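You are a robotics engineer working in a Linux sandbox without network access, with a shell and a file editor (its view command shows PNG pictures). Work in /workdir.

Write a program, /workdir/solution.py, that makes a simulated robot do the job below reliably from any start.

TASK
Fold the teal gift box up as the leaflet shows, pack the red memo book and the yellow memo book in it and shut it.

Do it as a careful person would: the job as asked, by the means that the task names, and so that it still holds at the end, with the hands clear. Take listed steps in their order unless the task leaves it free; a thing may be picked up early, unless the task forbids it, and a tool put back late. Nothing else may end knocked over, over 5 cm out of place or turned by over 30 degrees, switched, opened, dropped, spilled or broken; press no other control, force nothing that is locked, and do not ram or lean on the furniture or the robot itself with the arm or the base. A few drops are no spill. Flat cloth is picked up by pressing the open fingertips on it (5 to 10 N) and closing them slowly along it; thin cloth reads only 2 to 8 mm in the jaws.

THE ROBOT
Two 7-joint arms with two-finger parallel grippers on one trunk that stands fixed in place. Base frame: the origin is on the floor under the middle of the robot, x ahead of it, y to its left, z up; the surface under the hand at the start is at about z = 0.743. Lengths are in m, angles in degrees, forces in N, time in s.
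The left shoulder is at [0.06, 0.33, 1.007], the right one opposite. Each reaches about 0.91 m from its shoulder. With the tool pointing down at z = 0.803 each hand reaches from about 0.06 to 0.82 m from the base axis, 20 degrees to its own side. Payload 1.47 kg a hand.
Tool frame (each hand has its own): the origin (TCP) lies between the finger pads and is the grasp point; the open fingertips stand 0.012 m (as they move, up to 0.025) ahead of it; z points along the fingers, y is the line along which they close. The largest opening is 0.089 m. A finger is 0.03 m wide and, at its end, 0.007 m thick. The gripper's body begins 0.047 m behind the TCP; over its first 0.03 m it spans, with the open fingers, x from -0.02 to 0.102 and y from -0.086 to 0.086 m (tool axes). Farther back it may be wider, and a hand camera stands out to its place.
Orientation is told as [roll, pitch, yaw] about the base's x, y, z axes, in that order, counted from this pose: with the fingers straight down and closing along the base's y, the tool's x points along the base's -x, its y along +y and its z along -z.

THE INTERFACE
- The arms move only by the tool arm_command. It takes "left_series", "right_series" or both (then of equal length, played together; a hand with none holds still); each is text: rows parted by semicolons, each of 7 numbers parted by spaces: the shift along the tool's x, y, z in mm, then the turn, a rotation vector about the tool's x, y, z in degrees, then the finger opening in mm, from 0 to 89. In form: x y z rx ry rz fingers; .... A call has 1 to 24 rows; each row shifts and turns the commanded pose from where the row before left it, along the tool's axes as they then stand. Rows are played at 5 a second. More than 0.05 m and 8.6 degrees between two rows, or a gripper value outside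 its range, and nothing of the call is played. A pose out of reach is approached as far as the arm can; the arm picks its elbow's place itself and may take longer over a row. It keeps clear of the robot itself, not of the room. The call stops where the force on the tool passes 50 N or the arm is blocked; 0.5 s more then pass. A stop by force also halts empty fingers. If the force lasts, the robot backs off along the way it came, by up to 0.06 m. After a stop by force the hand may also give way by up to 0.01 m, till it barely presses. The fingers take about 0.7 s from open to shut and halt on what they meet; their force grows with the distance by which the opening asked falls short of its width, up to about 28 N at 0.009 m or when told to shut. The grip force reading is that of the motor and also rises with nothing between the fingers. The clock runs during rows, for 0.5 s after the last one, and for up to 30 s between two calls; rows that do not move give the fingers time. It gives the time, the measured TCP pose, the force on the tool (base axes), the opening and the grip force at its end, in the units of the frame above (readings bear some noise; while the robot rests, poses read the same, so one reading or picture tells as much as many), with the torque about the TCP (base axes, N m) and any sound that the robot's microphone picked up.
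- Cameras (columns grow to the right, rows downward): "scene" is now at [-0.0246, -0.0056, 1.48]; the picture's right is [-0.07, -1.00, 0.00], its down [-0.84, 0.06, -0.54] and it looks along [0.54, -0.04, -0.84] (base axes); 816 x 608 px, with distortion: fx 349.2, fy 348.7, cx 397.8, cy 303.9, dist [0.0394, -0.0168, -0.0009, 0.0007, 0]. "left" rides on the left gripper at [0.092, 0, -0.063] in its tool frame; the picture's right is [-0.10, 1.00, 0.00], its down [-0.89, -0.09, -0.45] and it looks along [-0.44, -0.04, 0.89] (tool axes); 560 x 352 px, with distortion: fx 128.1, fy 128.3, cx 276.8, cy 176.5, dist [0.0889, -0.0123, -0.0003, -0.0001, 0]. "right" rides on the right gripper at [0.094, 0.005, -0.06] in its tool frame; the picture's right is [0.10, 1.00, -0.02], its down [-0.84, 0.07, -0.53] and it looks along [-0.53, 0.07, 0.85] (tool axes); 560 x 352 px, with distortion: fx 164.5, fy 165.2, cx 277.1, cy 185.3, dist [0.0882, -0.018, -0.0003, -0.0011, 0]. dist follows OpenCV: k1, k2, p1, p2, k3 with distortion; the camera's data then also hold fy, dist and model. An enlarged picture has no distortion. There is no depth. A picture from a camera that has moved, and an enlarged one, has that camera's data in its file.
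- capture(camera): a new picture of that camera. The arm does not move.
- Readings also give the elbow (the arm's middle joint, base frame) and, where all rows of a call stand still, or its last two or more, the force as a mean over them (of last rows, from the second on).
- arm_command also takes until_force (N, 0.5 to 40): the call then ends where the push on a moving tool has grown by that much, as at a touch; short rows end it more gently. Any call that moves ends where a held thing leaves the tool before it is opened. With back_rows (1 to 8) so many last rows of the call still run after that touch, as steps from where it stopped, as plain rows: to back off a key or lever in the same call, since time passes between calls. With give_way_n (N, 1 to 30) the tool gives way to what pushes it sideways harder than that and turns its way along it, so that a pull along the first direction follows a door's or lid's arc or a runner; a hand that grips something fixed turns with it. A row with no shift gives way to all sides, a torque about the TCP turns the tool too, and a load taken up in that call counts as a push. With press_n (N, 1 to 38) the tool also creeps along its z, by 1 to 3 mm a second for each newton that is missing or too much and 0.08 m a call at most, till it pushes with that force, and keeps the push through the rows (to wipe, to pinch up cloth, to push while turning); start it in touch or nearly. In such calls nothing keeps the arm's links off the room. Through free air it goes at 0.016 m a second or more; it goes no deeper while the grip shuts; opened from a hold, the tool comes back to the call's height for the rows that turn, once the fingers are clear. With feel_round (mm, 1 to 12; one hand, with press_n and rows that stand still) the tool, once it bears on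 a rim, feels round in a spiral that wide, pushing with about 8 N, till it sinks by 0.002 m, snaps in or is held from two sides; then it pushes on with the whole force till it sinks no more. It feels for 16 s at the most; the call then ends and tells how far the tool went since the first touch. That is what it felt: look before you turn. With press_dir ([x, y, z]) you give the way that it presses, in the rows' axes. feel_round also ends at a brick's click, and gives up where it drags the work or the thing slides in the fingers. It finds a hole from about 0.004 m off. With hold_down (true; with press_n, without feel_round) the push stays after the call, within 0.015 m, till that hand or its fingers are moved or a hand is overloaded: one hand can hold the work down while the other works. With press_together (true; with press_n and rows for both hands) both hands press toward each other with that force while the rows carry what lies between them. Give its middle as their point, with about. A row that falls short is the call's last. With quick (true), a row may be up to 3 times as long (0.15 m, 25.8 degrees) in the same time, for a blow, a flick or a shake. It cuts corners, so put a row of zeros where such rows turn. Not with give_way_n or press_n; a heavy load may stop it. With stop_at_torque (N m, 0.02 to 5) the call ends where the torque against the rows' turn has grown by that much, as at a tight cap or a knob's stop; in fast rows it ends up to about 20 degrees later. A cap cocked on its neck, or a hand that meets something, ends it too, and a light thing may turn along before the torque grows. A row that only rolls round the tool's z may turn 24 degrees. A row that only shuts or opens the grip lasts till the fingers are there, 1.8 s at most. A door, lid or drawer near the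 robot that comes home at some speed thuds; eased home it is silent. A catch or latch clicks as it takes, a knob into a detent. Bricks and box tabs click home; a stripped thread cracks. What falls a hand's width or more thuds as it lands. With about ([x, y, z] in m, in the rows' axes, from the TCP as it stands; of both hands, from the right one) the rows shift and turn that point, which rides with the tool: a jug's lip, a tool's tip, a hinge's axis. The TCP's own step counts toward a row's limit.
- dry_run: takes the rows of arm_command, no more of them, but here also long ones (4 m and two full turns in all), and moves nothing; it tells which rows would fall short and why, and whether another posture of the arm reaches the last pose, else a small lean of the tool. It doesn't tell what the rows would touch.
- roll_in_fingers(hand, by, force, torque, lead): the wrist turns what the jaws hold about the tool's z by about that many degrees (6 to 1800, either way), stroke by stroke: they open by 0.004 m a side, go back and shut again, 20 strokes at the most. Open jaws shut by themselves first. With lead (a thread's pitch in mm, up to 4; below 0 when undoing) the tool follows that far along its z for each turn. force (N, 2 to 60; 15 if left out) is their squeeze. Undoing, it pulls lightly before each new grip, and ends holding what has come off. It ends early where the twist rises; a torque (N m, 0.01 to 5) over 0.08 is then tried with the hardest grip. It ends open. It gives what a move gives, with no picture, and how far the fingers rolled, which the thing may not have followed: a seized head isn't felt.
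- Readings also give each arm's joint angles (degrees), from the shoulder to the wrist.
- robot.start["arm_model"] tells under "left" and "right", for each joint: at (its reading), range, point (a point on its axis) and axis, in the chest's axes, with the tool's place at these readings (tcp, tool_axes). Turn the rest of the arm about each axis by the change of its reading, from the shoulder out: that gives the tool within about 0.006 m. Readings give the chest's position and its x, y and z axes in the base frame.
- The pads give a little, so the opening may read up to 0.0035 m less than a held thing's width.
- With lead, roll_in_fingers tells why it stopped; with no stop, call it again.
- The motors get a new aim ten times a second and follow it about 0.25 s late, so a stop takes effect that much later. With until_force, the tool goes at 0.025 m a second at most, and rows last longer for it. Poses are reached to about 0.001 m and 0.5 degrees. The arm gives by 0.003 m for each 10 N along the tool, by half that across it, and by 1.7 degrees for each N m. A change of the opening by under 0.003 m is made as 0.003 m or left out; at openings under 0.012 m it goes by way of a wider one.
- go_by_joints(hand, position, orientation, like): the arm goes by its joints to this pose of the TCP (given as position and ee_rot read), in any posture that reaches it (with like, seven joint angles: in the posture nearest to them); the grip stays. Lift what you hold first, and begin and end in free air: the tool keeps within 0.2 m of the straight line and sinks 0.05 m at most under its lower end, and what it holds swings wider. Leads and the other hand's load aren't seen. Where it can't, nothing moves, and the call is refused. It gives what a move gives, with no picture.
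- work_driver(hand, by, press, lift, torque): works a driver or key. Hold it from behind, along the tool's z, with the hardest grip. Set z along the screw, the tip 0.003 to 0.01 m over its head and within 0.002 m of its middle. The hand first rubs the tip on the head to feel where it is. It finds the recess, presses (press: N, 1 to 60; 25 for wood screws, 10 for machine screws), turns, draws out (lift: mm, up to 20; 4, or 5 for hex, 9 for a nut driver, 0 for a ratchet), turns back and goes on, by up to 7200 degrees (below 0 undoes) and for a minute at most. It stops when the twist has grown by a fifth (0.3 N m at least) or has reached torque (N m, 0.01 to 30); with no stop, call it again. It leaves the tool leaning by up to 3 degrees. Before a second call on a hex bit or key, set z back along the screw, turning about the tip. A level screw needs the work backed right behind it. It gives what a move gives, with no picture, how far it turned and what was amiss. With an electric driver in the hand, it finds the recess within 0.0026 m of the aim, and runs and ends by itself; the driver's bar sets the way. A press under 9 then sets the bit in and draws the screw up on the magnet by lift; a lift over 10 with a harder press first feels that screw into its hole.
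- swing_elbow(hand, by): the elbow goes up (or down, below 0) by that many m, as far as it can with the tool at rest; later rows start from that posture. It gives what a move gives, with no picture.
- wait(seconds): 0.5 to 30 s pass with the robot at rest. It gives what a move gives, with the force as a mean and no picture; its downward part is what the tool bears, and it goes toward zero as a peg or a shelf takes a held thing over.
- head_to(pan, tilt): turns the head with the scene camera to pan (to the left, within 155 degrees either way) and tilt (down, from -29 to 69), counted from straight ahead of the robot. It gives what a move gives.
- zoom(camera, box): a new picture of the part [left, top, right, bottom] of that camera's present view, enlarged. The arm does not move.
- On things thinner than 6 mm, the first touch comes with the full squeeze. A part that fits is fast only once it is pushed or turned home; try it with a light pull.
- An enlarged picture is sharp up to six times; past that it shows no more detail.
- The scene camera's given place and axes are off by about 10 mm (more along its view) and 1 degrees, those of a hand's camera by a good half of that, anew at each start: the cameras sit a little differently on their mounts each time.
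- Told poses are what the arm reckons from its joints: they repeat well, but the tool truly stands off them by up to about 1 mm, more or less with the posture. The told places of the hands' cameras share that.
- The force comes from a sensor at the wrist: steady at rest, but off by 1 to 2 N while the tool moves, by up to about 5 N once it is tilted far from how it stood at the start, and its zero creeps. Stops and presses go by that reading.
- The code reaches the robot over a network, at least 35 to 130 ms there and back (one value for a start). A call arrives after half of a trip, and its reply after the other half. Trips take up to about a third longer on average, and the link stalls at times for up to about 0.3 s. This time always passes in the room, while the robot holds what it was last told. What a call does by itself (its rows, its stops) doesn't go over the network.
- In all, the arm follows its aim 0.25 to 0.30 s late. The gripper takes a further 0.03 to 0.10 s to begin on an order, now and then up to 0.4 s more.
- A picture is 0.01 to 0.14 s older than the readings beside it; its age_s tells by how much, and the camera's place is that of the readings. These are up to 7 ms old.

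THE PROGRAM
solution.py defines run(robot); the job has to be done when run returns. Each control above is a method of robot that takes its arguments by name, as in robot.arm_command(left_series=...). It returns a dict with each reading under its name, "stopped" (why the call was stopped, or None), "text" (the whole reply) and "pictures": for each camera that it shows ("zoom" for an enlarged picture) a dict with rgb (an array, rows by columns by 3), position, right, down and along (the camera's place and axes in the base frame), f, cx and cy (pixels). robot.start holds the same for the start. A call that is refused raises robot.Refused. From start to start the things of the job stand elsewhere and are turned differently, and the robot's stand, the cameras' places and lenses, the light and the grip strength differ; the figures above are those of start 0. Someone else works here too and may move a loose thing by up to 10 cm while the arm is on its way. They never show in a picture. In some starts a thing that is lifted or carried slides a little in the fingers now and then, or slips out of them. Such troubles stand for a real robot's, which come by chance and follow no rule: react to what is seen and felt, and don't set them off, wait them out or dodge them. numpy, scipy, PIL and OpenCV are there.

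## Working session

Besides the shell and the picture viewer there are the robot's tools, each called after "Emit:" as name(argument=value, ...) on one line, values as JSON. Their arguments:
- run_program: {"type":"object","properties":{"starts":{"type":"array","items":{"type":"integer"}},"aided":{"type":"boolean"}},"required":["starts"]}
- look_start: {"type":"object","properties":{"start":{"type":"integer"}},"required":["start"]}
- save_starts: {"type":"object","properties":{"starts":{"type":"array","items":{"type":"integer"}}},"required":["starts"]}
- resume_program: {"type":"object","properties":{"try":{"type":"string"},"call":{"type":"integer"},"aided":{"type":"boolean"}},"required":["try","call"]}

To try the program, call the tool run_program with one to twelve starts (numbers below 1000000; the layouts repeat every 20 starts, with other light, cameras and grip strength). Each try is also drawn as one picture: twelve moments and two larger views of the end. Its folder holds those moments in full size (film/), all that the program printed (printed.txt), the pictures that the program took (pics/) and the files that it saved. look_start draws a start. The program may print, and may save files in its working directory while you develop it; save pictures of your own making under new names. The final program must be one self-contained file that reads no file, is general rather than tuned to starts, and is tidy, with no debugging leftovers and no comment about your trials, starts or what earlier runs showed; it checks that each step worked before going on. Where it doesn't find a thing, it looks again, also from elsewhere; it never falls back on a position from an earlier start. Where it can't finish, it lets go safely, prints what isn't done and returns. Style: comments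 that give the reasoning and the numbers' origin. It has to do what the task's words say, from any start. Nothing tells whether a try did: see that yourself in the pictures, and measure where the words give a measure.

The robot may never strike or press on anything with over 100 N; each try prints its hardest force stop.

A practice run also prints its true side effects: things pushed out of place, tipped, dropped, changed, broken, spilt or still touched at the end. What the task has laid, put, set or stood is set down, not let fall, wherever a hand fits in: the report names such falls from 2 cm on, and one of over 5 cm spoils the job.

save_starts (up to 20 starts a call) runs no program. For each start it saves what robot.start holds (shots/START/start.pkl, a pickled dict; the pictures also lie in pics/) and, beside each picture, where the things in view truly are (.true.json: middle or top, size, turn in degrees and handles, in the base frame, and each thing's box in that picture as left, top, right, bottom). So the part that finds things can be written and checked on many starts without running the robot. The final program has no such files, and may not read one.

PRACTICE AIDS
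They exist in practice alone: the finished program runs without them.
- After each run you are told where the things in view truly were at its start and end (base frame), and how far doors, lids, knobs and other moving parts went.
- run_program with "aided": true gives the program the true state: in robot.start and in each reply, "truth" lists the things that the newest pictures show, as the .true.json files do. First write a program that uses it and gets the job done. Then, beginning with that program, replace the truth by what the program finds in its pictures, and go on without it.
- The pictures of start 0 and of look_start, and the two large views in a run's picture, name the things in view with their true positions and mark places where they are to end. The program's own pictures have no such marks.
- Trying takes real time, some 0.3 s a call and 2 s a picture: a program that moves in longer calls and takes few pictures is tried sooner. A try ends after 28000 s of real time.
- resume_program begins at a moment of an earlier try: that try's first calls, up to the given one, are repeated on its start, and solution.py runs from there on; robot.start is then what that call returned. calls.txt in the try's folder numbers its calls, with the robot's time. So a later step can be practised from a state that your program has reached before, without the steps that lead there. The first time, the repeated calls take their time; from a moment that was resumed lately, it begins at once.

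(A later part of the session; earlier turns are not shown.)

```bash
cd /workdir && sed -n 1000,1330p solution.py
```

```text
            tools = [hand.at(place, (*spot, 0))[0] for place in places]
            depths = [(inv(self.eyes.table_edge) @ tool)[0, 3] - HALF_FINGER - 20 for tool in tools]
            return min(0, *map(hand.slack, tools), *depths)
        return max([(u, v) for v in (165, 135, 105) for u in (-30, 0, 30)] + [(-80, 105)], key=margin)

    def work_place(self):
        """Square to the table, and as near to (420, 120), where both arms work best, as the board allows."""
        edge = self.eyes.table_edge
        # Nearer, no table is left in front of the front wall to pry on;
        # farther, the tuck flap nears the leaflet, 490 mm behind the edge.
        depth = np.clip(420 - edge[0, 3], 135, 185)
        # The blank's right half with the prying finger has to clear the board,
        # the body of the low right hand only the books.
        on_table = [(-110, -130, 0), (-55, -203, 0), (0, -243, 0), (55, -203, 0), (130, -125, 0),
                    (200, -125, 0), (266, -70, 0)]
        low = [(u, -238, 0) for u in sweep(-120, 120, 20)]
        # Close to the robot, the low left wrist has to pass outside its own shoulder.
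        for left in sweep(120 + max(400 - edge[0, 3] - depth, 0), 400, 5):
            place = edge @ shift(depth, left)
            if self.eyes.room(place, on_table) > BOARD and self.eyes.room(place, low) > 60:
                break
        else:
            raise Trouble('there is no room to fold the box')
        # While it pries, that wrist leans toward the robot; turn it past the shoulder.
        for _ in range(5):
            if np.linalg.norm(self.hands[LEFT].from_shoulder(apply(place, (-195, -25, 290)))) < 180:
                place = place @ turn(5 * Z)
        return place

    def in_place(self, distance, angle):
        return np.all(np.less(apart(self.box, self.place), (distance, angle)))

    def lay_out(self):
        if not self.in_place(10, 3):
            self.drag()
        check(self.in_place(12, 4), 'the blank did not follow the fingers')

    def put_back(self):
        """Fetch the box back if it has been pushed, or moved by someone, out of easy reach."""
        if self.place is None or self.in_place(30, 8):
            return
        if max(self.angle('left outer'), self.angle('right outer')) < 10:
            self.drag()
        elif self.angle('lid') < 15:
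            self.slide(LEFT)

    def slide(self, side):
        """Take the box to its place by the front wall, and keep that wall nearly upright."""
        self.hold('wall', side)
        hand = self.hands[side]
        hand.go((self.wall_grip(hand, self.place, 88) @ shift(z=2), 0), step=8)       # 2 mm press it down
        self.eyes.expect(self.place, front=88)
        self.eyes.look()

    def drag(self):
        """Take the blank to its place with a fingertip on each side flap."""
        self.let_go()
        self.pull_free()
        start, place, hands = self.box, self.place, self.hands.values()
        # Turn it at that end of its way which is farther from the board.
        shifted, turned = pose(start[:3, :3], place[:3, 3]), pose(place[:3, :3], start[:3, 3])
        middle = shifted if place[1, 3] > start[1, 3] else turned
        self.rig.move({hand: [hand.at(start, (*self.flap_spot(hand, start, middle, place), z))
                              for z in (60, CARD + 4)] for hand in hands})
        self.rig.move({hand: [hand.moved(-9 * Z)] for hand in hands}, step=1.5)       # 5 mm deep make 14 N
        path = []
        for a, b in (start, middle), (middle, place):
            distance, angle = apart(a, b)
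            path += [level(*(a + part * (b - a))[:3, 3], heading_of(a) + part * heading_of(inv(a) @ b))
                     for part in np.linspace(0, 1, int(max(distance / 6, angle / 2)) + 2)[1:]]
        self.rig.move({hand: [(box @ inv(start) @ hand.aim, 0) for box in path] for hand in hands})
        self.rig.move({hand: [hand.moved(60 * Z)] for hand in hands})
        self.eyes.expect(place)
        for hand in hands:
            self.go_home(hand)
        self.eyes.look()

    def pull_free(self):
        """Where the board may lie on the blank, hold it by the farther book and pull the blank out."""
        outline = np.c_[EDGE_POINT, 0 * EDGE_PANEL]
        nearest = min(outline, key=lambda point: self.eyes.room(self.box, [point]))
        clear = 75        # half the board's width, and a book may lie 20 mm off its middle
        if self.angle('back') > 10 or self.eyes.room(self.box, [nearest]) > clear:
            return
        hand, holder, left = self.hands[LEFT], self.hands[RIGHT], self.place[:3, 1]
        cover = max(map(cover_frame, self.eyes.books.values()),
                    key=lambda frame: apart(frame, self.box @ shift(*nearest))[0])
        u = np.clip(nearest[0], 0, 200)       # in line with the board's drag
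        self.rig.move({hand: [hand.at(self.box, (u, 45, z)) for z in (60, CARD + 4)],
                       holder: [holder.at(shift(*cover[:3, 3]), (0, 0, z)) for z in (60, 15)]})
        holder.touch_down(30)
        holder.press_down(6)
        hand.go(hand.moved(-15 * Z), step=1.5)        # 11 mm deep make 30 N
        hand.go(hand.moved(80 * left), step=6)
        self.go_home(hand, hand.moved(70 * Z))
        holder.lift(40)
        self.go_home(holder)
        self.eyes.expect(shift(*70 * left) @ self.box)        # the arm gives by the rest
        self.eyes.look()
        check(self.eyes.room(self.box, outline) > clear, 'the blank does not come out from under the board')

    # ---- front wall, back wall and ears

    def pry(self, hand, at, length, bite):
        """Lift a flat panel of this length by its cut edge, with the narrow side of the shut fingers.

        at(radius, z, lean) is the waypoint with that side so far from the crease.
        Aiming bite mm into the edge pushes on it with about 2 N a mm.  A first
        stroke lifts it by friction, which doesn't last, but leaves it a
        millimetre off the table; the second gets the fingers' corner under it
        and leans back like a scoop.  Gives the waypoint for any further angle.
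        """
        hand.go(at(length + 7, 50, 2), at(length + 7, 6, 2))      # 2 degrees put the leading corner lowest
        check(hand.touch_down(10), 'there is no table beside the card')
        table = hand.tip(1)[2] - self.box[2, 3] - 0.9     # so deep that the arm's wobble leaves no gap

        def under(angle):
            cos, sin = cos_sin(angle)
            radius = length - np.interp(angle, [0, 15, 30, 50, 80], [bite, bite - 0.5, 3.7, 4.7, 12])
            return at(radius * cos + sin, table + radius * sin,
                      np.interp(angle, [2, 16, 60, 90], [2, -15, -15, 0]))

        beside = at(length + 5, table, 2)
        hand.go(beside, under(0), at(length - bite, 9, 2), at(length + 5, 9, 2), beside, under(0), step=2.5)
        hand.go(*map(under, sweep(0, 24, 2)), step=4)
        return under

    def raise_front(self):
        """Pry the front wall up, beside its notch, far enough for a finger to get under it."""
        self.hold('floor', RIGHT)     # held anywhere else, the floor would rise with the wall
        hand, box = self.hands[LEFT], self.box

        def at(radius, z, lean):
            return hand.at(box, (-HALF_U - radius, -25, z), 0, lean, 0, edge=1)

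        hand.go(hand.at(box, (-130, 80, 110)))
        under = self.pry(hand, at, WALL, bite=6)
        hand.go(*map(under, sweep(24, 72)), step=6)       # farther on, the hands would meet
        self.go_home(hand, at(WALL + 10, 40, 2), at(WALL + 10, 80, 2))
        self.check_crease('front', 33, least=20)

    def crease_back(self):
        """Fold the back wall's crease by swinging the floor over it.

        The back wall has no free edge, and the lid's crease is too weak to lift
        it by.  So the lid is held flat, and the front wall is the floor's handle.
        """
        if self.angle('back') > 55:
            return
        self.hold('floor', RIGHT)
        hand, holder = self.hands[LEFT], self.hands[RIGHT]

        def astride(u, z, opening):
            return hand.at(self.box, (u, 30, z), INWARD, opening=opening)

        def swung(angle, slack=0):
            """With slack, the way runs a little inside the arc, so as not to pull the lid from its hold."""
            cos, sin = cos_sin(angle)
            radius = 2 * HALF_U - slack * np.interp(angle, [0, 8, 30, 90], [0, 3, 2, 0])
            return astride(HALF_U - radius * cos, radius * sin + 20, 0)

        # The inner finger stands still behind the crease while the outer one raises the wall against it.
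        hand.go(astride(-80, 90, 70), astride(-80, 20, 70))
        hand.go(*[astride(-47 - opening / 2, 20, opening) for opening in sweep(70, 13)])
        self.pinch(hand)
        self.let_go()

        # Draw the blank toward the robot till the right hand reaches the lid.
        # It may stay nearer afterwards, as only the floor now needs the table.
        square = pose(self.eyes.table_edge[:3, :3], self.box[:3, 3])
        depth = (inv(self.eyes.table_edge) @ square)[0, 3]
        self.place = square @ shift(-np.clip(square[0, 3] - 430, 0, depth - 70))
        for nearer in sweep(0, depth + 25, 10):
            self.eyes.expect(square @ shift(-nearer) @ turn(-min(nearer / 4, 12) * Z), front=90)
            if holder.reaches(holder.at(self.box, (205, 45, 50), INWARD, 45)[0]):
                break
        hand.go(swung(0), step=8)

        rising, falling = [swung(angle, 1) for angle in sweep(0, 147, 4)], list(map(swung, sweep(147, 88)))
        self.hold('flat lid', RIGHT)
        hand.go(*rising)
        self.rig.wait(DWELL)
        hand.go(*falling)     # to where the crease rests, so that the lid doesn't spring up
        self.let_go()
        self.eyes.expect(self.place, back=70)     # the lid's weight pulls the wall back a little
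        hand.go(*map(swung, sweep(88, 0, 4)), step=10)

        leaving = [astride(-HALF_U, 20, 20), astride(-HALF_U, 20, 20), astride(-75, 25, 50),
                   astride(-75, 80, 50), hand.at(self.box, (-75, 200, 120), INWARD, 20)]
        self.hold('flap', RIGHT)
        self.go_home(hand, *leaving)
        self.eyes.expect(front=42)
        self.check_crease('back', 70, least=55)

    def crease_front(self):
        """Push the front wall over, 42 mm from its crease, till its ears lie on the side flaps."""
        self.hold('flap', RIGHT)
        hand, box = self.hands[LEFT], self.box

        def pushing(angle):
            cos, sin = cos_sin(angle)
            off = HALF_FINGER * abs(sin) + 3 * abs(cos)       # from the card to the fingertips' middle
            return hand.at(box, (-HALF_U - 42 * cos - off * sin, 40, 42 * sin - off * cos), 0, LOW, 100)

        before = [hand.at(box, (-125, v, z), 0, LOW) for v, z in ((160, 100), (55, 80), (55, 30))]
        hand.go(*before, pushing(45))
        hand.go(*map(pushing, sweep(45, 148)), step=6)
        self.rig.wait(DWELL)
        self.go_home(hand, *map(pushing, sweep(140, 65, 10)), before[0])
        self.check_crease('front', 84, least=72)

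    def fold_ear(self, side, end):
        """Fold in an ear of the front (end -1) or back (end 1) wall.

        It is pushed 33 mm from its crease and only 13 mm above the wall's, so
        that the wall stays up.  Half the dwell leaves it at about 80 degrees,
        and the outer wall does the rest; past 90 it would block the inner wall.
        """
        self.hold('flap', -side)
        hand, box = self.hands[side], self.box

        def pushing(angle):
            cos, sin = cos_sin(angle)
            swing = np.interp(angle, [60, 150], [0, 20 if end > 0 else 0])     # keeps the hand off the wing
            # Near the right angle the touch passes from one edge of the fingers to the other.
            u = end * (55 - 33 * sin + 16 * np.clip(3 * cos, -1, 1))
            return hand.at(box, (u, EAR_V + 33 * cos + 3, 13), swing, LOW, 90 + swing)

        def outside(u, v, z):
            return hand.at(box, (u, v, z), 0, LOW)

        hand.go(outside(end * 85, 190, 60), outside(end * 85, 150, 40), pushing(-15))
        hand.go(*map(pushing, sweep(-15, 145, 8)), step=7)
        self.rig.wait(DWELL / 2)
        self.go_home(hand, *map(pushing, sweep(140, 60, 20)), outside(0, 150, 25))
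        self.check_crease(f'{SIDE[side]} {"back" if end > 0 else "front"} ear', 80, least=62)

    # ---- side walls

    def raise_side(self, side):
        """Pry up a side flap and push it against the ears; it then rests at about 50 degrees."""
        self.hold('flap' if side == RIGHT else 'wall', -side)     # for the second, no flat flap is left
        hand, box = self.hands[side], self.box

        def at(radius, z, lean):
            u = np.interp(z, [25, 60], [0, -15])      # keeps the hand off the wing
            return hand.at(box, (u, INNER_V + radius, z), INWARD, -lean, edge=1)

        def pushing(angle):
            """Prying bends the soft inner crease; from there on the whole flap turns about the outer one."""
            cos, sin = cos_sin(angle)
            radius = np.interp(angle, [11, 20, 45, 85], [110.5, 107, 98, 85])
            return at(HALF_V - INNER_V + radius * cos + sin, radius * sin,
                      -np.interp(angle, [11, 16, 45, 90], [15, 45, 45, 15]))

        self.pry(hand, at, FLAP_V - INNER_V, bite=5)
        hand.go(*map(pushing, [*sweep(11, 20, 2), *sweep(20, 100)]), step=10)
        self.rig.wait(DWELL / 2)
        self.go_home(hand, hand.at(box, (-15, 175, 80), INWARD, 15, edge=1))
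        self.check_crease(SIDE[side] + ' outer', 50, least=30)

    def right_back_wall(self, hand):
        """A back wall that leans out lifts its ears into the ridges' way: push it up from behind."""
        def behind(u, v):
            return hand.at(self.box, (u, v, 115), 0, LOW)

        hand.go(behind(150, 190), behind(150, 100))
        hand.go(behind(63, 100), step=8)
        self.rig.wait(3)
        hand.go(behind(100, 100), behind(100, 190), behind(30, 210))
        self.eyes.expect(back=81)

    def roll_side(self, side):
        """Roll the inner wall over the ears and down, till its tabs click into the floor."""
        # With the flaps up the box needs less room, and can come nearer to the middle.
        room = self.eyes.room(self.place, [(0, 0, 0)]) - 255
        self.place = self.place @ shift(y=-np.clip(self.place[1, 3] - 120, 0, max(room, 0)))
        self.slide(-side)
        hand, box, name = self.hands[side], self.box, SIDE[side]
        if self.angle('back') < 84:
            self.right_back_wall(hand)

        def inner(v, z, lean):
            """By the fingers' edge that faces the middle of the box."""
            return hand.at(box, (0, v, z), INWARD, lean, edge=1)

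        def outer(v, z, lean=0):
            return hand.at(box, (0, v, z), INWARD, lean, edge=-1)

        def raising(angle):
            cos, sin = cos_sin(angle)
            radius = np.interp(angle, [25, 45, 90], [100, 85, 72])
            return inner(HALF_V + radius * cos + sin, radius * sin, np.interp(angle, [45, 90], [45, 15]))

        def rolling(angle):
            """Within 10 mm of the ridge, a push folds both its creases; farther out, only the second."""
            cos, sin = cos_sin(angle)
            up, over = (INNER_V - RIDGE_V) * np.array(cos_sin(np.interp(angle, [0, 30, 105], [0, 16, 90])))
            radius, top = 10 if angle < 48 else 8, RIDGE_V - HALF_V + CARD / 2
            return inner(HALF_V - over - radius * sin + cos, top + up + radius * cos + sin,
                         np.interp(angle, [0, 48, 80], [15, 0, -14]))

        clear = hand.at(box, (-20, 200, 130), INWARD, 20)
        if self.angle(name + ' outer') < 80:
            hand.go(inner(200, 110, 45), raising(25), *map(raising, sweep(45, 90, 8)))
            hand.go(*map(rolling, sweep(0, 105, 8)), step=3)
            # Held down, the ridge sets, and slowly draws the back wall up by its ear.
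            hand.go(inner(67, 54, -14), inner(67, 48, -14), step=1)
            self.rig.wait(DWELL + 2)
            hand.go(inner(67, 57, -14), inner(50, 55, -8), outer(66, 57), outer(55, 52), outer(50, 45),
                    outer(50, 30), step=4)
        else:
            hand.go(clear, inner(65, 110, -5), outer(50, 70))
        # The tabs scrape over the floor, which takes about 14 N at the wall's
        # foot; a press on the ridge then sinks them into their slots.
        for force in (15, 19, 23):
            hand.go(outer(52, 18), outer(62, 9), step=4)
            hand.go(outer(70, 9, -4), outer(105, 13, -6), step=2, until_force=force)
            self.rig.wait(2)
            hand.go(outer(55, 15), outer(55, 70), inner(65, 70, -5), inner(65, 60, -5), step=12)
            hand.go(inner(65, 48, -5), step=2)
            hand.go(inner(65, 70, -5))
            if self.rig.clicks:
                break
            hand.go(outer(50, 70))
        self.go_home(hand, inner(65, 110, -5), clear)

        locked = [f'{name} {part}' for part in ('outer', 'ridge', 'inner', 'front ear', 'back ear')]
        if self.angle(SIDE[-side] + ' inner') > 45:
            locked += ['front', 'back']
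        self.eyes.expect(**{'back': 87, **dict.fromkeys(locked, 90)})
```

```bash
cd /workdir && sed -n 1330,1645p solution.py
```

```text
        self.eyes.expect(**{'back': 87, **dict.fromkeys(locked, 90)})
        check(self.rig.clicks, 'the tabs did not click into their slots')
        self.eyes.creases = [crease for crease in self.eyes.creases if crease not in locked]
        self.eyes.look()
        self.rig.clicks = 0

    # ---- packing

    def pack(self, count):
        """Bring the number of books in the box up to count."""
        if len(self.packed) == count:
            return
        hand, self.taken_from = self.hands[RIGHT], None
        # First a book that has slipped into the box, else one with room for the fingers.
        books = [self.find_book(colour) for colour in BOOKS if colour not in self.packed]
        book = max(books, key=lambda book: (self.is_inside(book), min(self.finger_room(book), 20)))
        if not self.is_inside(book):
            self.make_room()
        self.let_go()
        self.pick_book(book)
        self.lay_in(self.bring_over())
        self.packed.append(book['colour'])
        del self.eyes.books[book['colour']]
        self.go_home(hand, hand.at(self.box, (-40, 230, 130), -150, 12, 180))

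    def find_book(self, colour):
        """Look with the scene camera, and failing that with the hand's from several places."""
        hand = self.hands[RIGHT]
        hand.go(self.aside(hand))
        book = self.eyes.see_book(colour, self.eyes.table_view())
        for place in ((400, 300), (550, 300), (550, 100), (400, 100)):
            if not book:
                hand.go(hand.at(shift(z=self.box[2, 3]), (*place, 260), -150, opening=89))
                book = self.eyes.see_book(colour, self.eyes.view(hand.name))
        check(book, f'the {colour} book was not found')
        return book

    def is_inside(self, book):
        return np.all(np.abs((inv(self.box) @ cover_frame(book))[:2, 3]) < (HALF_U, HALF_V))

    def finger_room(self, book):
        """The gap to the other book, beside the middle of this one's long sides."""
        gaps = [50]
        for colour, other in self.eyes.books.items():
            if colour != book['colour']:
                rim = Cover.RIM * (other['length'] + SPIRAL, other['width'] + 4, 0)
                along, across, _ = np.abs(apply(inv(cover_frame(book)) @ cover_frame(other), rim)).T
                gaps += list(across[along < 2 * HALF_FINGER] - book['width'] / 2)
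        return min(gaps)

    def make_room(self):
        """Over a book, the hand's camera needs 160 mm to the tip of the lid's right wing."""
        hand, start = self.hands[RIGHT], self.place
        while (self.eyes.room(self.place, [(HALF_U, -121, 0)]) < 160
               and hand.reaches(hand.at(self.place, (0, -10, 100), -180, 12, 180)[0])):
            self.place = self.place @ shift(y=10)
        if self.place is not start:
            self.slide(LEFT)

    def over_book(self, cover, height, wider, lean=12):
        """So far above the grip on a book, with the jaws so much wider than it.

        The grip takes the upper 11 mm of the long sides.  The lean keeps the
        gripper's rear block off the open lid when the book is laid in.
        """
        width = self.book['width']
        return self.hands[RIGHT].at(cover, (-8, 0, height - 11), -180, lean, 180, width)[0], width + wider

    def pick_book(self, book):
        """Measure the book from two heights, which also gives its own, and grip it."""
        hand = self.hands[RIGHT]
        for _ in range(ATTEMPTS):
            # Of the two ways round, take the one within the wrist's range, and lean less if reach asks it.
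            least = heading_of(self.box) - 90 if self.is_inside(book) else -170
            self.book = book = {**book, 'heading': (book['heading'] - least) % 180 + least}
            lean = next((lean for lean in sweep(12, -4, 2)
                         if hand.reaches(self.over_book(cover_frame(book), 130, 0, lean)[0])), -6)
            views = []
            for height in (130, 45):
                hand.go(self.over_book(cover_frame(book), height, 16, lean))
                views.append(self.eyes.view(hand.name))
            spread = {'x': 6, 'y': 6, 'z': 5, 'heading': 5, 'length': 4, 'width': 3}
            book = fit(book, views, spread, (10, 7, 5, 3), Cover)
            if min(Cover(book, view, 4).match for view in views) > 0.55:
                break
            hand.go(hand.moved(85 * Z))       # it may have been moved meanwhile
            book = self.find_book(book['colour'])
        else:
            raise Trouble(f'the {book["colour"]} book cannot be made out from close by')
        self.book, cover = book, cover_frame(book)
        book['spiral'] = spiral_end(book, views[0])
        wider = np.clip(2 * (self.finger_room(book) - 13), 7, 16)     # with its rib a finger is 12 mm thick
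        hand.go(self.over_book(cover, 18, wider, lean))
        hand.go(self.over_book(cover, 0, wider, lean), step=3, until_force=4)
        check(hand.tip()[2] < book['z'] - 3.5, 'a finger came down on something')
        hand.grip(*[book['width'] + SQUEEZE] * 4)
        self.taken_from = hand.pose()

    def has_book(self):
        """The pads give by up to 3.5 mm; empty jaws close by the whole squeeze."""
        return self.taken_from is not None and abs(self.hands[RIGHT].width() - self.book['width']) < 5

    def carry(self, *way, **options):
        self.hands[RIGHT].go(*way, **options)
        check(self.has_book(), 'the book is not in the fingers')

    def set_book_back(self):
        hand = self.hands[RIGHT]
        rise = max(self.taken_from[2, 3] + 90 - hand.aim[2, 3], 0)
        hand.go(hand.moved(rise * Z), *[(shift(z=z) @ self.taken_from, hand.opening) for z in (90, 15)])
        hand.touch_down(18, 3)

    def bring_over(self):
        """Carry the book over the box; gives the point on the floor for the middle of its cover.

        It travels low for as long as it can, in case it slips, and is turned
        290 mm beside the box, where the hand's camera clears the wing.
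        """
        hand = self.hands[RIGHT]
        self.carry(hand.moved((70 if self.is_inside(self.book) else 30) * Z), step=8)
        too_near = max((inv(self.box) @ hand.aim)[1, 3] + 290, 0)
        self.carry(hand.moved(-too_near * self.box[:3, 1]),
                   self.over_book(self.box @ shift(-30, -290), 60, SQUEEZE))
        self.eyes.look()
        bed = (2.5 - self.book['spiral'] * SPIRAL / 2) * X        # 2.5 mm leave room for the tuck flap
        stops = [(-20, -160, 60), (-20, -130, 95), (-20, 0, 95), (bed[0], 0, 86)]
        self.carry(*[self.over_book(self.box @ shift(u, v), z, SQUEEZE) for u, v, z in stops])
        return bed

    def lay_in(self, bed):
        """Lower the book onto the pile and let go of it there.

        It has only a few mm to spare lengthwise and may have slid in the
        fingers, so book and box are measured anew in one picture.
        """
        hand, book = self.hands[RIGHT], self.book
        view, cover = self.eyes.view(hand.name), hand.pose() @ inv(self.taken_from) @ cover_frame(book)
        book.update(zip('xyz', cover[:3, 3]), heading=heading_of(cover), pitch=-np.degrees(cover[2, 0]))
        spread = {'x': 5, 'y': 2, 'z': 3, 'heading': 1, 'pitch': 5}
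        book.update(fit(book, [view], spread, (10, 7, 5, 3), Cover))
        self.eyes.state = fit(self.eyes.state, [view], {'x': 3, 'y': 3, 'heading': 2}, (10, 6, 3, 2))
        # Book and fingers hide a part of the outline.
        check(Outline(self.eyes.state, view, 2).match > 0.4, 'the box is not under the book')

        x, y, _ = apply(self.box, bed)
        top = self.box[2, 3] + self.pile + 0.29 * book['width']       # a book's thickness goes with its width
        start = shift(x - book['x'], y - book['y']) @ hand.aim
        for along in (0, -3, 3, -6, 6):       # a touch well above the pile is that of a wall
            self.carry((shift(*along * self.box[:3, 0]) @ start, hand.opening))
            hand.go(hand.moved((top - 6 - book['z']) * Z), step=3, until_force=3)
            if start[2, 3] - hand.pose()[2, 3] > book['z'] - top - 12 - 0.7 * abs(book['pitch']):
                break
        else:
            raise Trouble('the book does not go down into the box')
        self.taken_from = None
        hand.grip(*[book['width'] + 12] * 3)
        hand.go((start, hand.opening), self.over_book(self.box @ shift(-20), 115, 12))

        book.update(x=x, y=y, z=top, pitch=0)
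        view = self.eyes.view(hand.name)
        book.update(fit(book, [view], {'x': 5, 'y': 5, 'z': 3, 'heading': 5}, (10, 7, 5, 3), Cover))
        # The front wall hides the near part of the cover.
        check(Cover(book, view, 4).match > 0.25, 'the book does not lie where it was put')
        self.pile = top - self.box[2, 3]

    # ---- the lid

    def fold_wing(self, side):
        """Fold a wing in like an ear; short of a right angle it would land on the side wall.

        It is pushed about as far from its own crease as from the lid's (35 mm):
        any higher, and the lid would bend back instead.
        """
        self.hold('lid' if side == RIGHT else 'rim', -side)       # a folded wing blocks the grip on the lid
        hand, box = self.hands[side], self.box

        def pushing(angle):
            cos, sin = cos_sin(angle)
            swing = np.interp(angle, [60, 150], [0, 20])
            crease = np.interp(angle, [60, 110, 150], [52, 61, 65])       # it gives way with the lid
            u, z = crease - 35 * sin + 16 * np.clip(3 * cos, -1, 1), np.interp(angle, [30, 100], [91, 100])
            return hand.at(box, (u, WING_V + 35 * cos, z), swing, LOW, 90 + swing)

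        def outside(u, v, z):
            return hand.at(box, (u, v, z), 0, LOW)

        # A lid that isn't held gives way more; and push farther if the wing sprang back before.
        end = (43 if side == RIGHT else 47) + 4 * self.failures
        hand.go(outside(30, 160, 120), outside(100, 160, 120), outside(100, 110, 91))
        hand.go(*map(pushing, sweep(0, 140, 8)), hand.at(box, (end, 42, 100), 20, LOW, 110), step=7)
        self.rig.wait(DWELL)
        self.go_home(hand, *map(pushing, sweep(130, 70, 20)), outside(20, 160, 115))
        self.check_crease(SIDE[side] + ' wing', 95, least=88)

    def fold_tuck(self):
        """Bend the tuck flap forward, 40 mm from its crease; shut bends it the rest of the way."""
        self.hold('lid', LEFT)
        hand, crease = self.hands[RIGHT], self.lid_frame() @ shift(z=LID)

        def at(u, v, z):
            return hand.at(crease, (u, v, z), 0, LOW)

        def pushing(angle):
            cos, sin = cos_sin(angle)
            off = HALF_FINGER * abs(cos) + 4 * abs(sin)       # from the card to the fingertips' middle
            return at(off * cos - 40 * sin, 30, 40 * cos + off * sin)

        hand.go(at(-40, 160, 50), at(40, 160, 50), at(40, 30, 40))
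        hand.go(*map(pushing, sweep(0, 110, 7)), step=8)
        self.rig.wait(DWELL)
        self.go_home(hand, *map(pushing, sweep(110, 55, 15)), at(-40, 160, 50))
        self.check_crease('tuck', 66, least=50)

    def lower_lid(self):
        """Lead the tuck flap in behind the front wall, and the lid down after it.

        By the panels' lengths the flap passes that wall only if it is bent by
        104 degrees when the lid is half down.  So the jaws stand astride the
        flap's crease like a fork: the rear finger pushes the lid while the
        front one keeps the flap at 118.
        """
        self.hold('rim', RIGHT)
        hand, fork = self.hands[LEFT], 40

        def touching(finger, panel, u, lean, opening, **angles):
            """The inner edge of the front (-1) or rear (1) finger on the outside of a panel."""
            frame = inv(self.box) @ panel_frames({**self.eyes.state, **angles})[panel]
            cos, sin = cos_sin(lean)
            middle = apply(frame, (u, 0, -CARD / 2)) - finger * opening / 2 * np.array([cos, 0, sin])
            return hand.at(self.box, middle, 90, lean, 180, opening)

        def astride(lid, tuck):
            """As far down the flap as it takes for the rear finger to meet the lid, within the pads' length."""
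            lean = np.interp(lid, [0, 45, 68], [-15, 5, 22])
            down = min(32, fork * cos_sin(lid - lean)[0] / cos_sin(tuck)[1])
            return touching(-1, 'tuck', TUCK_U + down, lean, fork, lid=lid, tuck=tuck)

        def on_lid(lid):
            """The rear finger alone, with the front one opened past the front wall."""
            return touching(1, 'lid', RIM_U + 64, 0, 70, lid=lid)

        lids = np.linspace(min(self.angle('lid'), 45), 45, 16)
        tucks = np.interp(range(16), [0, 4, 9, 15], [self.angle('tuck'), 85, 92, 118])
        above = shift(z=45) @ astride(lids[0], tucks[0])[0]
        hand.go((shift(*170 * self.box[:3, 1]) @ above, fork), (above, fork))
        hand.go(*map(astride, lids, tucks), step=8)
        hand.go(*[astride(lid, 118) for lid in sweep(45, 68, 2)])
        hand.go(on_lid(71))
        self.let_go()     # the flap is in, and the finger on the rim would now be in the lid's way
        hand.go(*map(on_lid, sweep(71, 91, 2)))
        self.rig.wait(3)
        hand.go(hand.moved(40 * Z))

    def shut(self):
        """Lower the lid and press it home; the tuck flap springs against the front wall and locks it."""
        hand = self.hands[LEFT]
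        if self.angle('lid') < 70:
            self.lower_lid()
        self.let_go()
        hand.go(*[hand.at(self.box, (-40, 0, z), 90) for z in (110, 80)])
        hand.touch_down(30, 12)
        height = hand.tip()[2] - self.box[2, 3]
        self.rig.wait(DWELL)
        self.go_home(hand, hand.moved(60 * Z))
        self.eyes.expect(tuck=88)
        self.check_crease('lid', 90, least=80)
        check(height < WALL + 5, 'the lid does not go right down')

    # ---- the whole

    def steps(self):
        # Both side flaps are raised before one is rolled: rolling pulls the
        # walls upright, and their ears would then stand on a flat flap.
        return [(self.survey,), (self.lay_out,),
                (self.raise_front,), (self.crease_back,), (self.crease_front,),
                *[(self.fold_ear, side, end) for side in SIDE for end in (-1, 1)],
                (self.raise_side, RIGHT), (self.raise_side, LEFT),
                (self.roll_side, LEFT), (self.roll_side, RIGHT),
                (self.pack, 1), (self.pack, 2),
                (self.fold_wing, RIGHT), (self.fold_tuck,), (self.fold_wing, LEFT), (self.shut,)]

    def attempt(self, step, *arguments):
        """Do a step; after trouble free the hands, look afresh and do it again."""
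        for failures in range(ATTEMPTS):
            self.failures = failures
            try:
                if failures:
                    self.back_out()
                    if self.place is not None:
                        self.eyes.look()
                self.put_back()
                step(*arguments)
                return
            except Trouble:
                if failures == ATTEMPTS - 1:
                    raise


def run(robot):
    job = Job(robot)
    steps = job.steps()
    try:
        while steps:
            job.attempt(*steps[0])
            del steps[0]
    except Trouble as trouble:
        with suppress(Trouble):
            job.back_out()
        undone = dict.fromkeys(step.__name__.replace('_', ' ') for step, *_ in steps)
        print(f'Stopped because {trouble}. Not done: {", ".join(undone)}.')
```

Emit:
run_program(starts=[104,111,113,107,109,105,118,100,101,102,103,106], aided=false)

```text
start 104: the program ran to its end; ended at 774 s after 297 calls; force stops 0; side effects: none; picture: runs/075_start104/film.png
truly, at the start (base frame, m): teal gift box middle [0.353, 0.274, 0.747], turned -71.0 degrees; red memo book middle [0.455, 0.006, 0.763], turned -43.0 degrees; teal gift box inside top [0.357, 0.275, 0.748], turned -71.0 degrees; yellow memo book middle [0.508, -0.121, 0.763], turned -162.0 degrees; stock board middle [0.49, -0.072, 0.75], turned -155.0 degrees; teal gift box back wall middle [0.431, 0.3, 0.747], turned to -0.0 degrees (shut 90.0, open 0.0); teal gift box front wall middle [0.276, 0.248, 0.747], turned to 0.0 degrees (shut 90.0, open 0.0); teal gift box left outer wall middle [0.318, 0.377, 0.747], turned to -0.0 degrees (shut 90.0, open 0.0); teal gift box right outer wall middle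 [0.388, 0.17, 0.747], turned to -0.0 degrees (shut 90.0, open 0.0); teal gift box right inner wall middle [0.408, 0.112, 0.747], turned to 0.0 degrees (shut 90.0, open 0.0); teal gift box left back ear middle [0.397, 0.396, 0.747], turned to 0.0 degrees (shut 90.0, open 0.0); teal gift box right back ear middle [0.462, 0.203, 0.747], turned to 0.0 degrees (shut 90.0, open 0.0); teal gift box left front ear middle [0.245, 0.344, 0.747], turned to -0.0 degrees (shut 90.0, open 0.0); teal gift box left wall top middle [0.309, 0.407, 0.747], turned to 0.0 degrees (shut 90.0, open 0.0); teal gift box right front ear middle [0.31, 0.151, 0.747], turned to -0.0 degrees (shut 90.0, open 0.0); teal gift box right wall top middle [0.398, 0.141, 0.747], turned to 0.0 degrees (shut 90.0, open 0.0)
truly, at the end (base frame, m): teal gift box middle [0.379, 0.279, 0.747], turned -87.0 degrees; red memo book middle [0.38, 0.28, 0.757], turned 93.0 degrees; teal gift box inside top [0.383, 0.28, 0.748], turned -87.0 degrees; yellow memo book middle [0.382, 0.279, 0.774], turned -86.0 degrees; stock board middle [0.49, -0.072, 0.75], turned -155.0 degrees; teal gift box right wall top middle [0.384, 0.201, 0.804], turned to 89.8 degrees (shut 90.0, open 0.0); teal gift box right outer wall middle [0.384, 0.199, 0.776], turned to 89.6 degrees (shut 90.0, open 0.0); teal gift box right inner wall middle [0.384, 0.203, 0.776], turned to 90.2 degrees (shut 90.0, open 0.0); teal gift box left wall top middle [0.374, 0.358, 0.804], turned to 89.2 degrees (shut 90.0, open 0.0); teal gift box right front ear middle [0.354, 0.199, 0.774], turned to 89.5 degrees (shut 90.0, open 0.0); teal gift box right back ear middle [0.414, 0.203, 0.774], turned to 89.5 degrees (shut 90.0, open 0.0); teal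 gift box right lid wing middle [0.383, 0.212, 0.781], turned to 102.4 degrees (shut 90.0, open 0.0); teal gift box left outer wall middle [0.374, 0.36, 0.776], turned to 89.5 degrees (shut 90.0, open 0.0); teal gift box left front ear middle [0.344, 0.356, 0.774], turned to 89.5 degrees (shut 90.0, open 0.0); teal gift box left inner wall middle [0.375, 0.355, 0.776], turned to 90.0 degrees (shut 90.0, open 0.0); teal gift box left back ear middle [0.404, 0.36, 0.774], turned to 89.5 degrees (shut 90.0, open 0.0)
truly, parts that move: teal gift box back wall turns from 90 (shut) to 0 (open) degrees: -0 at the start, -0.3 to 142.1 on the way, 89.3 at the end; teal gift box front wall turns from 90 (shut) to 0 (open) degrees: 0 at the start, -57.8 to 146 on the way, 89.4 at the end; teal gift box left outer wall turns from 90 (shut) to 0 (open) degrees: -0 at the start, -2 to 94.4 on the way, 89.5 at the end; teal gift box right outer wall turns from 90 (shut) to 0 (open) degrees: -0 at the start, -2.2 to 90.5 on the way, 89.6 at the end; teal gift box right inner wall turns from 90 (shut) to 0 (open) degrees: 0 at the start, -1.3 to 97.7 on the way, 90.2 at the end; teal gift box left back ear turns from 90 (shut) to 0 (open) degrees: 0 at the start, 0 to 138.8 on the way, 89.5 at the end; teal gift box right back ear turns from 90 (shut) to 0 (open) degrees: 0 at the start, -0.8 to 135.7 on the way, 89.5 at the end; teal gift box left front ear turns from 90 (shut) to 0 (open) degrees: -0 at the start, -10.2 to 143.1 on the way, 89.5 at the end

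start 111: the program ran to its end; ended at 733 s after 281 calls; force stops 0; side effects: none; picture: runs/075_start111/film.png
truly, at the start (base frame, m): teal gift box middle [0.306, 0.186, 0.747], turned -120.0 degrees; red memo book middle [0.483, -0.111, 0.764], turned 125.0 degrees; teal gift box inside top [0.31, 0.184, 0.748], turned -120.0 degrees; yellow memo book middle [0.369, -0.1, 0.764], turned -43.0 degrees; bone folder middle [0.721, -0.239, 0.749], turned -27.0 degrees; paste tub middle [0.835, -0.154, 0.787], turned -25.0 degrees; teal gift box left back ear middle [0.426, 0.235, 0.747], turned to 0.0 degrees (shut 90.0, open 0.0); teal gift box left outer wall middle [0.36, 0.282, 0.747], turned to -0.0 degrees (shut 90.0, open 0.0); teal gift box left wall top middle [0.375, 0.308, 0.747], turned to 0.0 degrees (shut 90.0, open 0.0); teal gift box back wall middle [0.377, 0.146, 0.747], turned to -0.0 degrees (shut 90.0, open 0.0); teal gift box left inner wall middle [0.39, 0.335, 0.747], turned to 0.0 degrees (shut 90.0, open 0.0); teal gift box left lid wing middle [0.495, 0.187, 0.747], turned to 0.0 degrees (shut 90.0, open 0.0); teal gift box lid middle [0.448, 0.106, 0.747], turned to -0.0 degrees (shut 90.0, open 0.0); teal gift box left front ear middle [0.286, 0.315, 0.747], turned to -0.0 degrees (shut 90.0, open 0.0); teal gift box front wall middle [0.235, 0.227, 0.747], turned to 0.0 degrees (shut 90.0, open 0.0); teal gift box right back ear middle [0.326, 0.058, 0.747], turned to 0.0 degrees (shut 90.0, open 0.0)
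truly, at the end (base frame, m): teal gift box middle [0.375, 0.16, 0.747], turned -90.0 degrees; red memo book middle [0.377, 0.162, 0.757], turned -90.0 degrees; teal gift box inside top [0.379, 0.16, 0.748], turned -90.0 degrees; yellow memo book middle [0.376, 0.16, 0.774], turned 90.0 degrees; stock board middle [0.438, -0.111, 0.751], turned 86.0 degrees; teal gift box right wall top middle [0.375, 0.082, 0.804], turned to 91.4 degrees (shut 90.0, open 0.0); teal gift box right outer wall middle [0.375, 0.079, 0.776], turned to 89.6 degrees (shut 90.0, open 0.0); teal gift box right inner wall middle [0.375, 0.084, 0.776], turned to 88.6 degrees (shut 90.0, open 0.0); teal gift box right front ear middle [0.345, 0.082, 0.774], turned to 89.5 degrees (shut 90.0, open 0.0); teal gift box right back ear middle [0.405, 0.082, 0.774], turned to 89.5 degrees (shut 90.0, open 0.0); teal gift box left wall top middle [0.374, 0.239, 0.804], turned to 88.5 degrees (shut 90.0, open 0.0); teal gift box right lid wing middle [0.375, 0.092, 0.781], turned to 102.4 degrees (shut 90.0, open 0.0); teal gift box left outer wall middle [0.374, 0.241, 0.776], turned to 89.5 degrees (shut 90.0, open 0.0); teal gift box left front ear middle [0.344, 0.239, 0.774], turned to 89.5 degrees (shut 90.0, open 0.0); teal gift box left inner wall middle [0.374, 0.236, 0.776], turned to 90.7 degrees (shut 90.0, open 0.0); teal gift box left back ear middle [0.404, 0.239, 0.774], turned to 89.5 degrees (shut 90.0, open 0.0)
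truly, parts that move: teal gift box left back ear turns from 90 (shut) to 0 (open) degrees: 0 at the start, 0 to 139 on the way, 89.5 at the end; teal gift box left outer wall turns from 90 (shut) to 0 (open) degrees: -0 at the start, -1.9 to 94.1 on the way, 89.5 at the end; teal gift box left wall top turns from 90 (shut) to 0 (open) degrees: 0 at the start, -0.5 to 88.6 on the way, 88.5 at the end; teal gift box back wall turns from 90 (shut) to 0 (open) degrees: -0 at the start, -0 to 142.2 on the way, 90.7 at the end; teal gift box left inner wall turns from 90 (shut) to 0 (open) degrees: 0 at the start, 0 to 103.3 on the way, 90.7 at the end; teal gift box left lid wing turns from 90 (shut) to 0 (open) degrees: 0 at the start, -1.9 to 168.9 on the way, 100.1 at the end; teal gift box lid turns from 90 (shut) to 0 (open) degrees: -0 at the start, -8.1 to 91.5 on the way, 91.5 at the end; teal gift box left front ear turns from 90 (shut) to 0 (open) degrees: -0 at the start, -8 to 144.7 on the way, 89.5 at the end

start 113: the program ran to its end; ended at 782 s after 294 calls; force stops 0; side effects: none; picture: runs/075_start113/film.png
truly, at the start (base frame, m): teal gift box middle [0.393, 0.277, 0.735], turned -106.0 degrees; red memo book middle [0.566, -0.011, 0.752], turned 123.0 degrees; teal gift box inside top [0.397, 0.276, 0.736], turned -106.0 degrees; yellow memo book middle [0.582, -0.122, 0.752], turned -67.0 degrees; stock board middle [0.579, -0.045, 0.739], turned 8.0 degrees; teal gift box right lid wing middle [0.525, 0.141, 0.735], turned to 0.0 degrees (shut 90.0, open 0.0); teal gift box right back ear middle [0.442, 0.157, 0.735], turned to 0.0 degrees (shut 90.0, open 0.0); teal gift box right inner wall middle [0.345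, 0.113, 0.735], turned to 0.0 degrees (shut 90.0, open 0.0); teal gift box front wall middle [0.315, 0.3, 0.735], turned to 0.0 degrees (shut 90.0, open 0.0); teal gift box right wall top middle [0.354, 0.142, 0.735], turned to 0.0 degrees (shut 90.0, open 0.0); teal gift box back wall middle [0.472, 0.254, 0.735], turned to -0.0 degrees (shut 90.0, open 0.0); teal gift box right outer wall middle [0.363, 0.172, 0.735], turned to -0.0 degrees (shut 90.0, open 0.0); teal gift box right front ear middle [0.288, 0.202, 0.735], turned to -0.0 degrees (shut 90.0, open 0.0); teal gift box left outer wall middle [0.424, 0.382, 0.735], turned to -0.0 degrees (shut 90.0, open 0.0); teal gift box left front ear middle [0.345, 0.397, 0.735], turned to -0.0 degrees (shut 90.0, open 0.0); paste tub middle [0.807, -0.036, 0.774], turned -94.0 degrees
truly, at the end (base frame, m): teal gift box middle [0.414, 0.23, 0.735], turned -88.0 degrees; red memo book middle [0.417, 0.231, 0.744], turned -88.0 degrees; teal gift box inside top [0.418, 0.23, 0.736], turned -88.0 degrees; yellow memo book middle [0.414, 0.231, 0.761], turned 92.0 degrees; teal gift box right wall top middle [0.417, 0.152, 0.792], turned to 90.4 degrees (shut 90.0, open 0.0); stock board middle [0.579, -0.045, 0.739], turned 8.0 degrees; teal gift box right outer wall middle [0.417, 0.149, 0.764], turned to 89.6 degrees (shut 90.0, open 0.0); teal gift box right inner wall middle [0.417, 0.154, 0.764], turned to 89.6 degrees (shut 90.0, open 0.0); teal gift box right front ear middle [0.387, 0.151, 0.762], turned to 89.5 degrees (shut 90.0, open 0.0); teal gift box right back ear middle [0.447, 0.153, 0.762], turned to 89.5 degrees (shut 90.0, open 0.0); teal gift box right lid wing middle [0.417, 0.162, 0.769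], turned to 102.4 degrees (shut 90.0, open 0.0); teal gift box left wall top middle [0.411, 0.309, 0.792], turned to 89.4 degrees (shut 90.0, open 0.0); teal gift box left outer wall middle [0.411, 0.311, 0.764], turned to 89.5 degrees (shut 90.0, open 0.0); teal gift box left front ear middle [0.381, 0.308, 0.762], turned to 89.5 degrees (shut 90.0, open 0.0); teal gift box left inner wall middle [0.411, 0.306, 0.764], turned to 89.9 degrees (shut 90.0, open 0.0); teal gift box left lid wing middle [0.411, 0.301, 0.769], turned to 95.0 degrees (shut 90.0, open 0.0)
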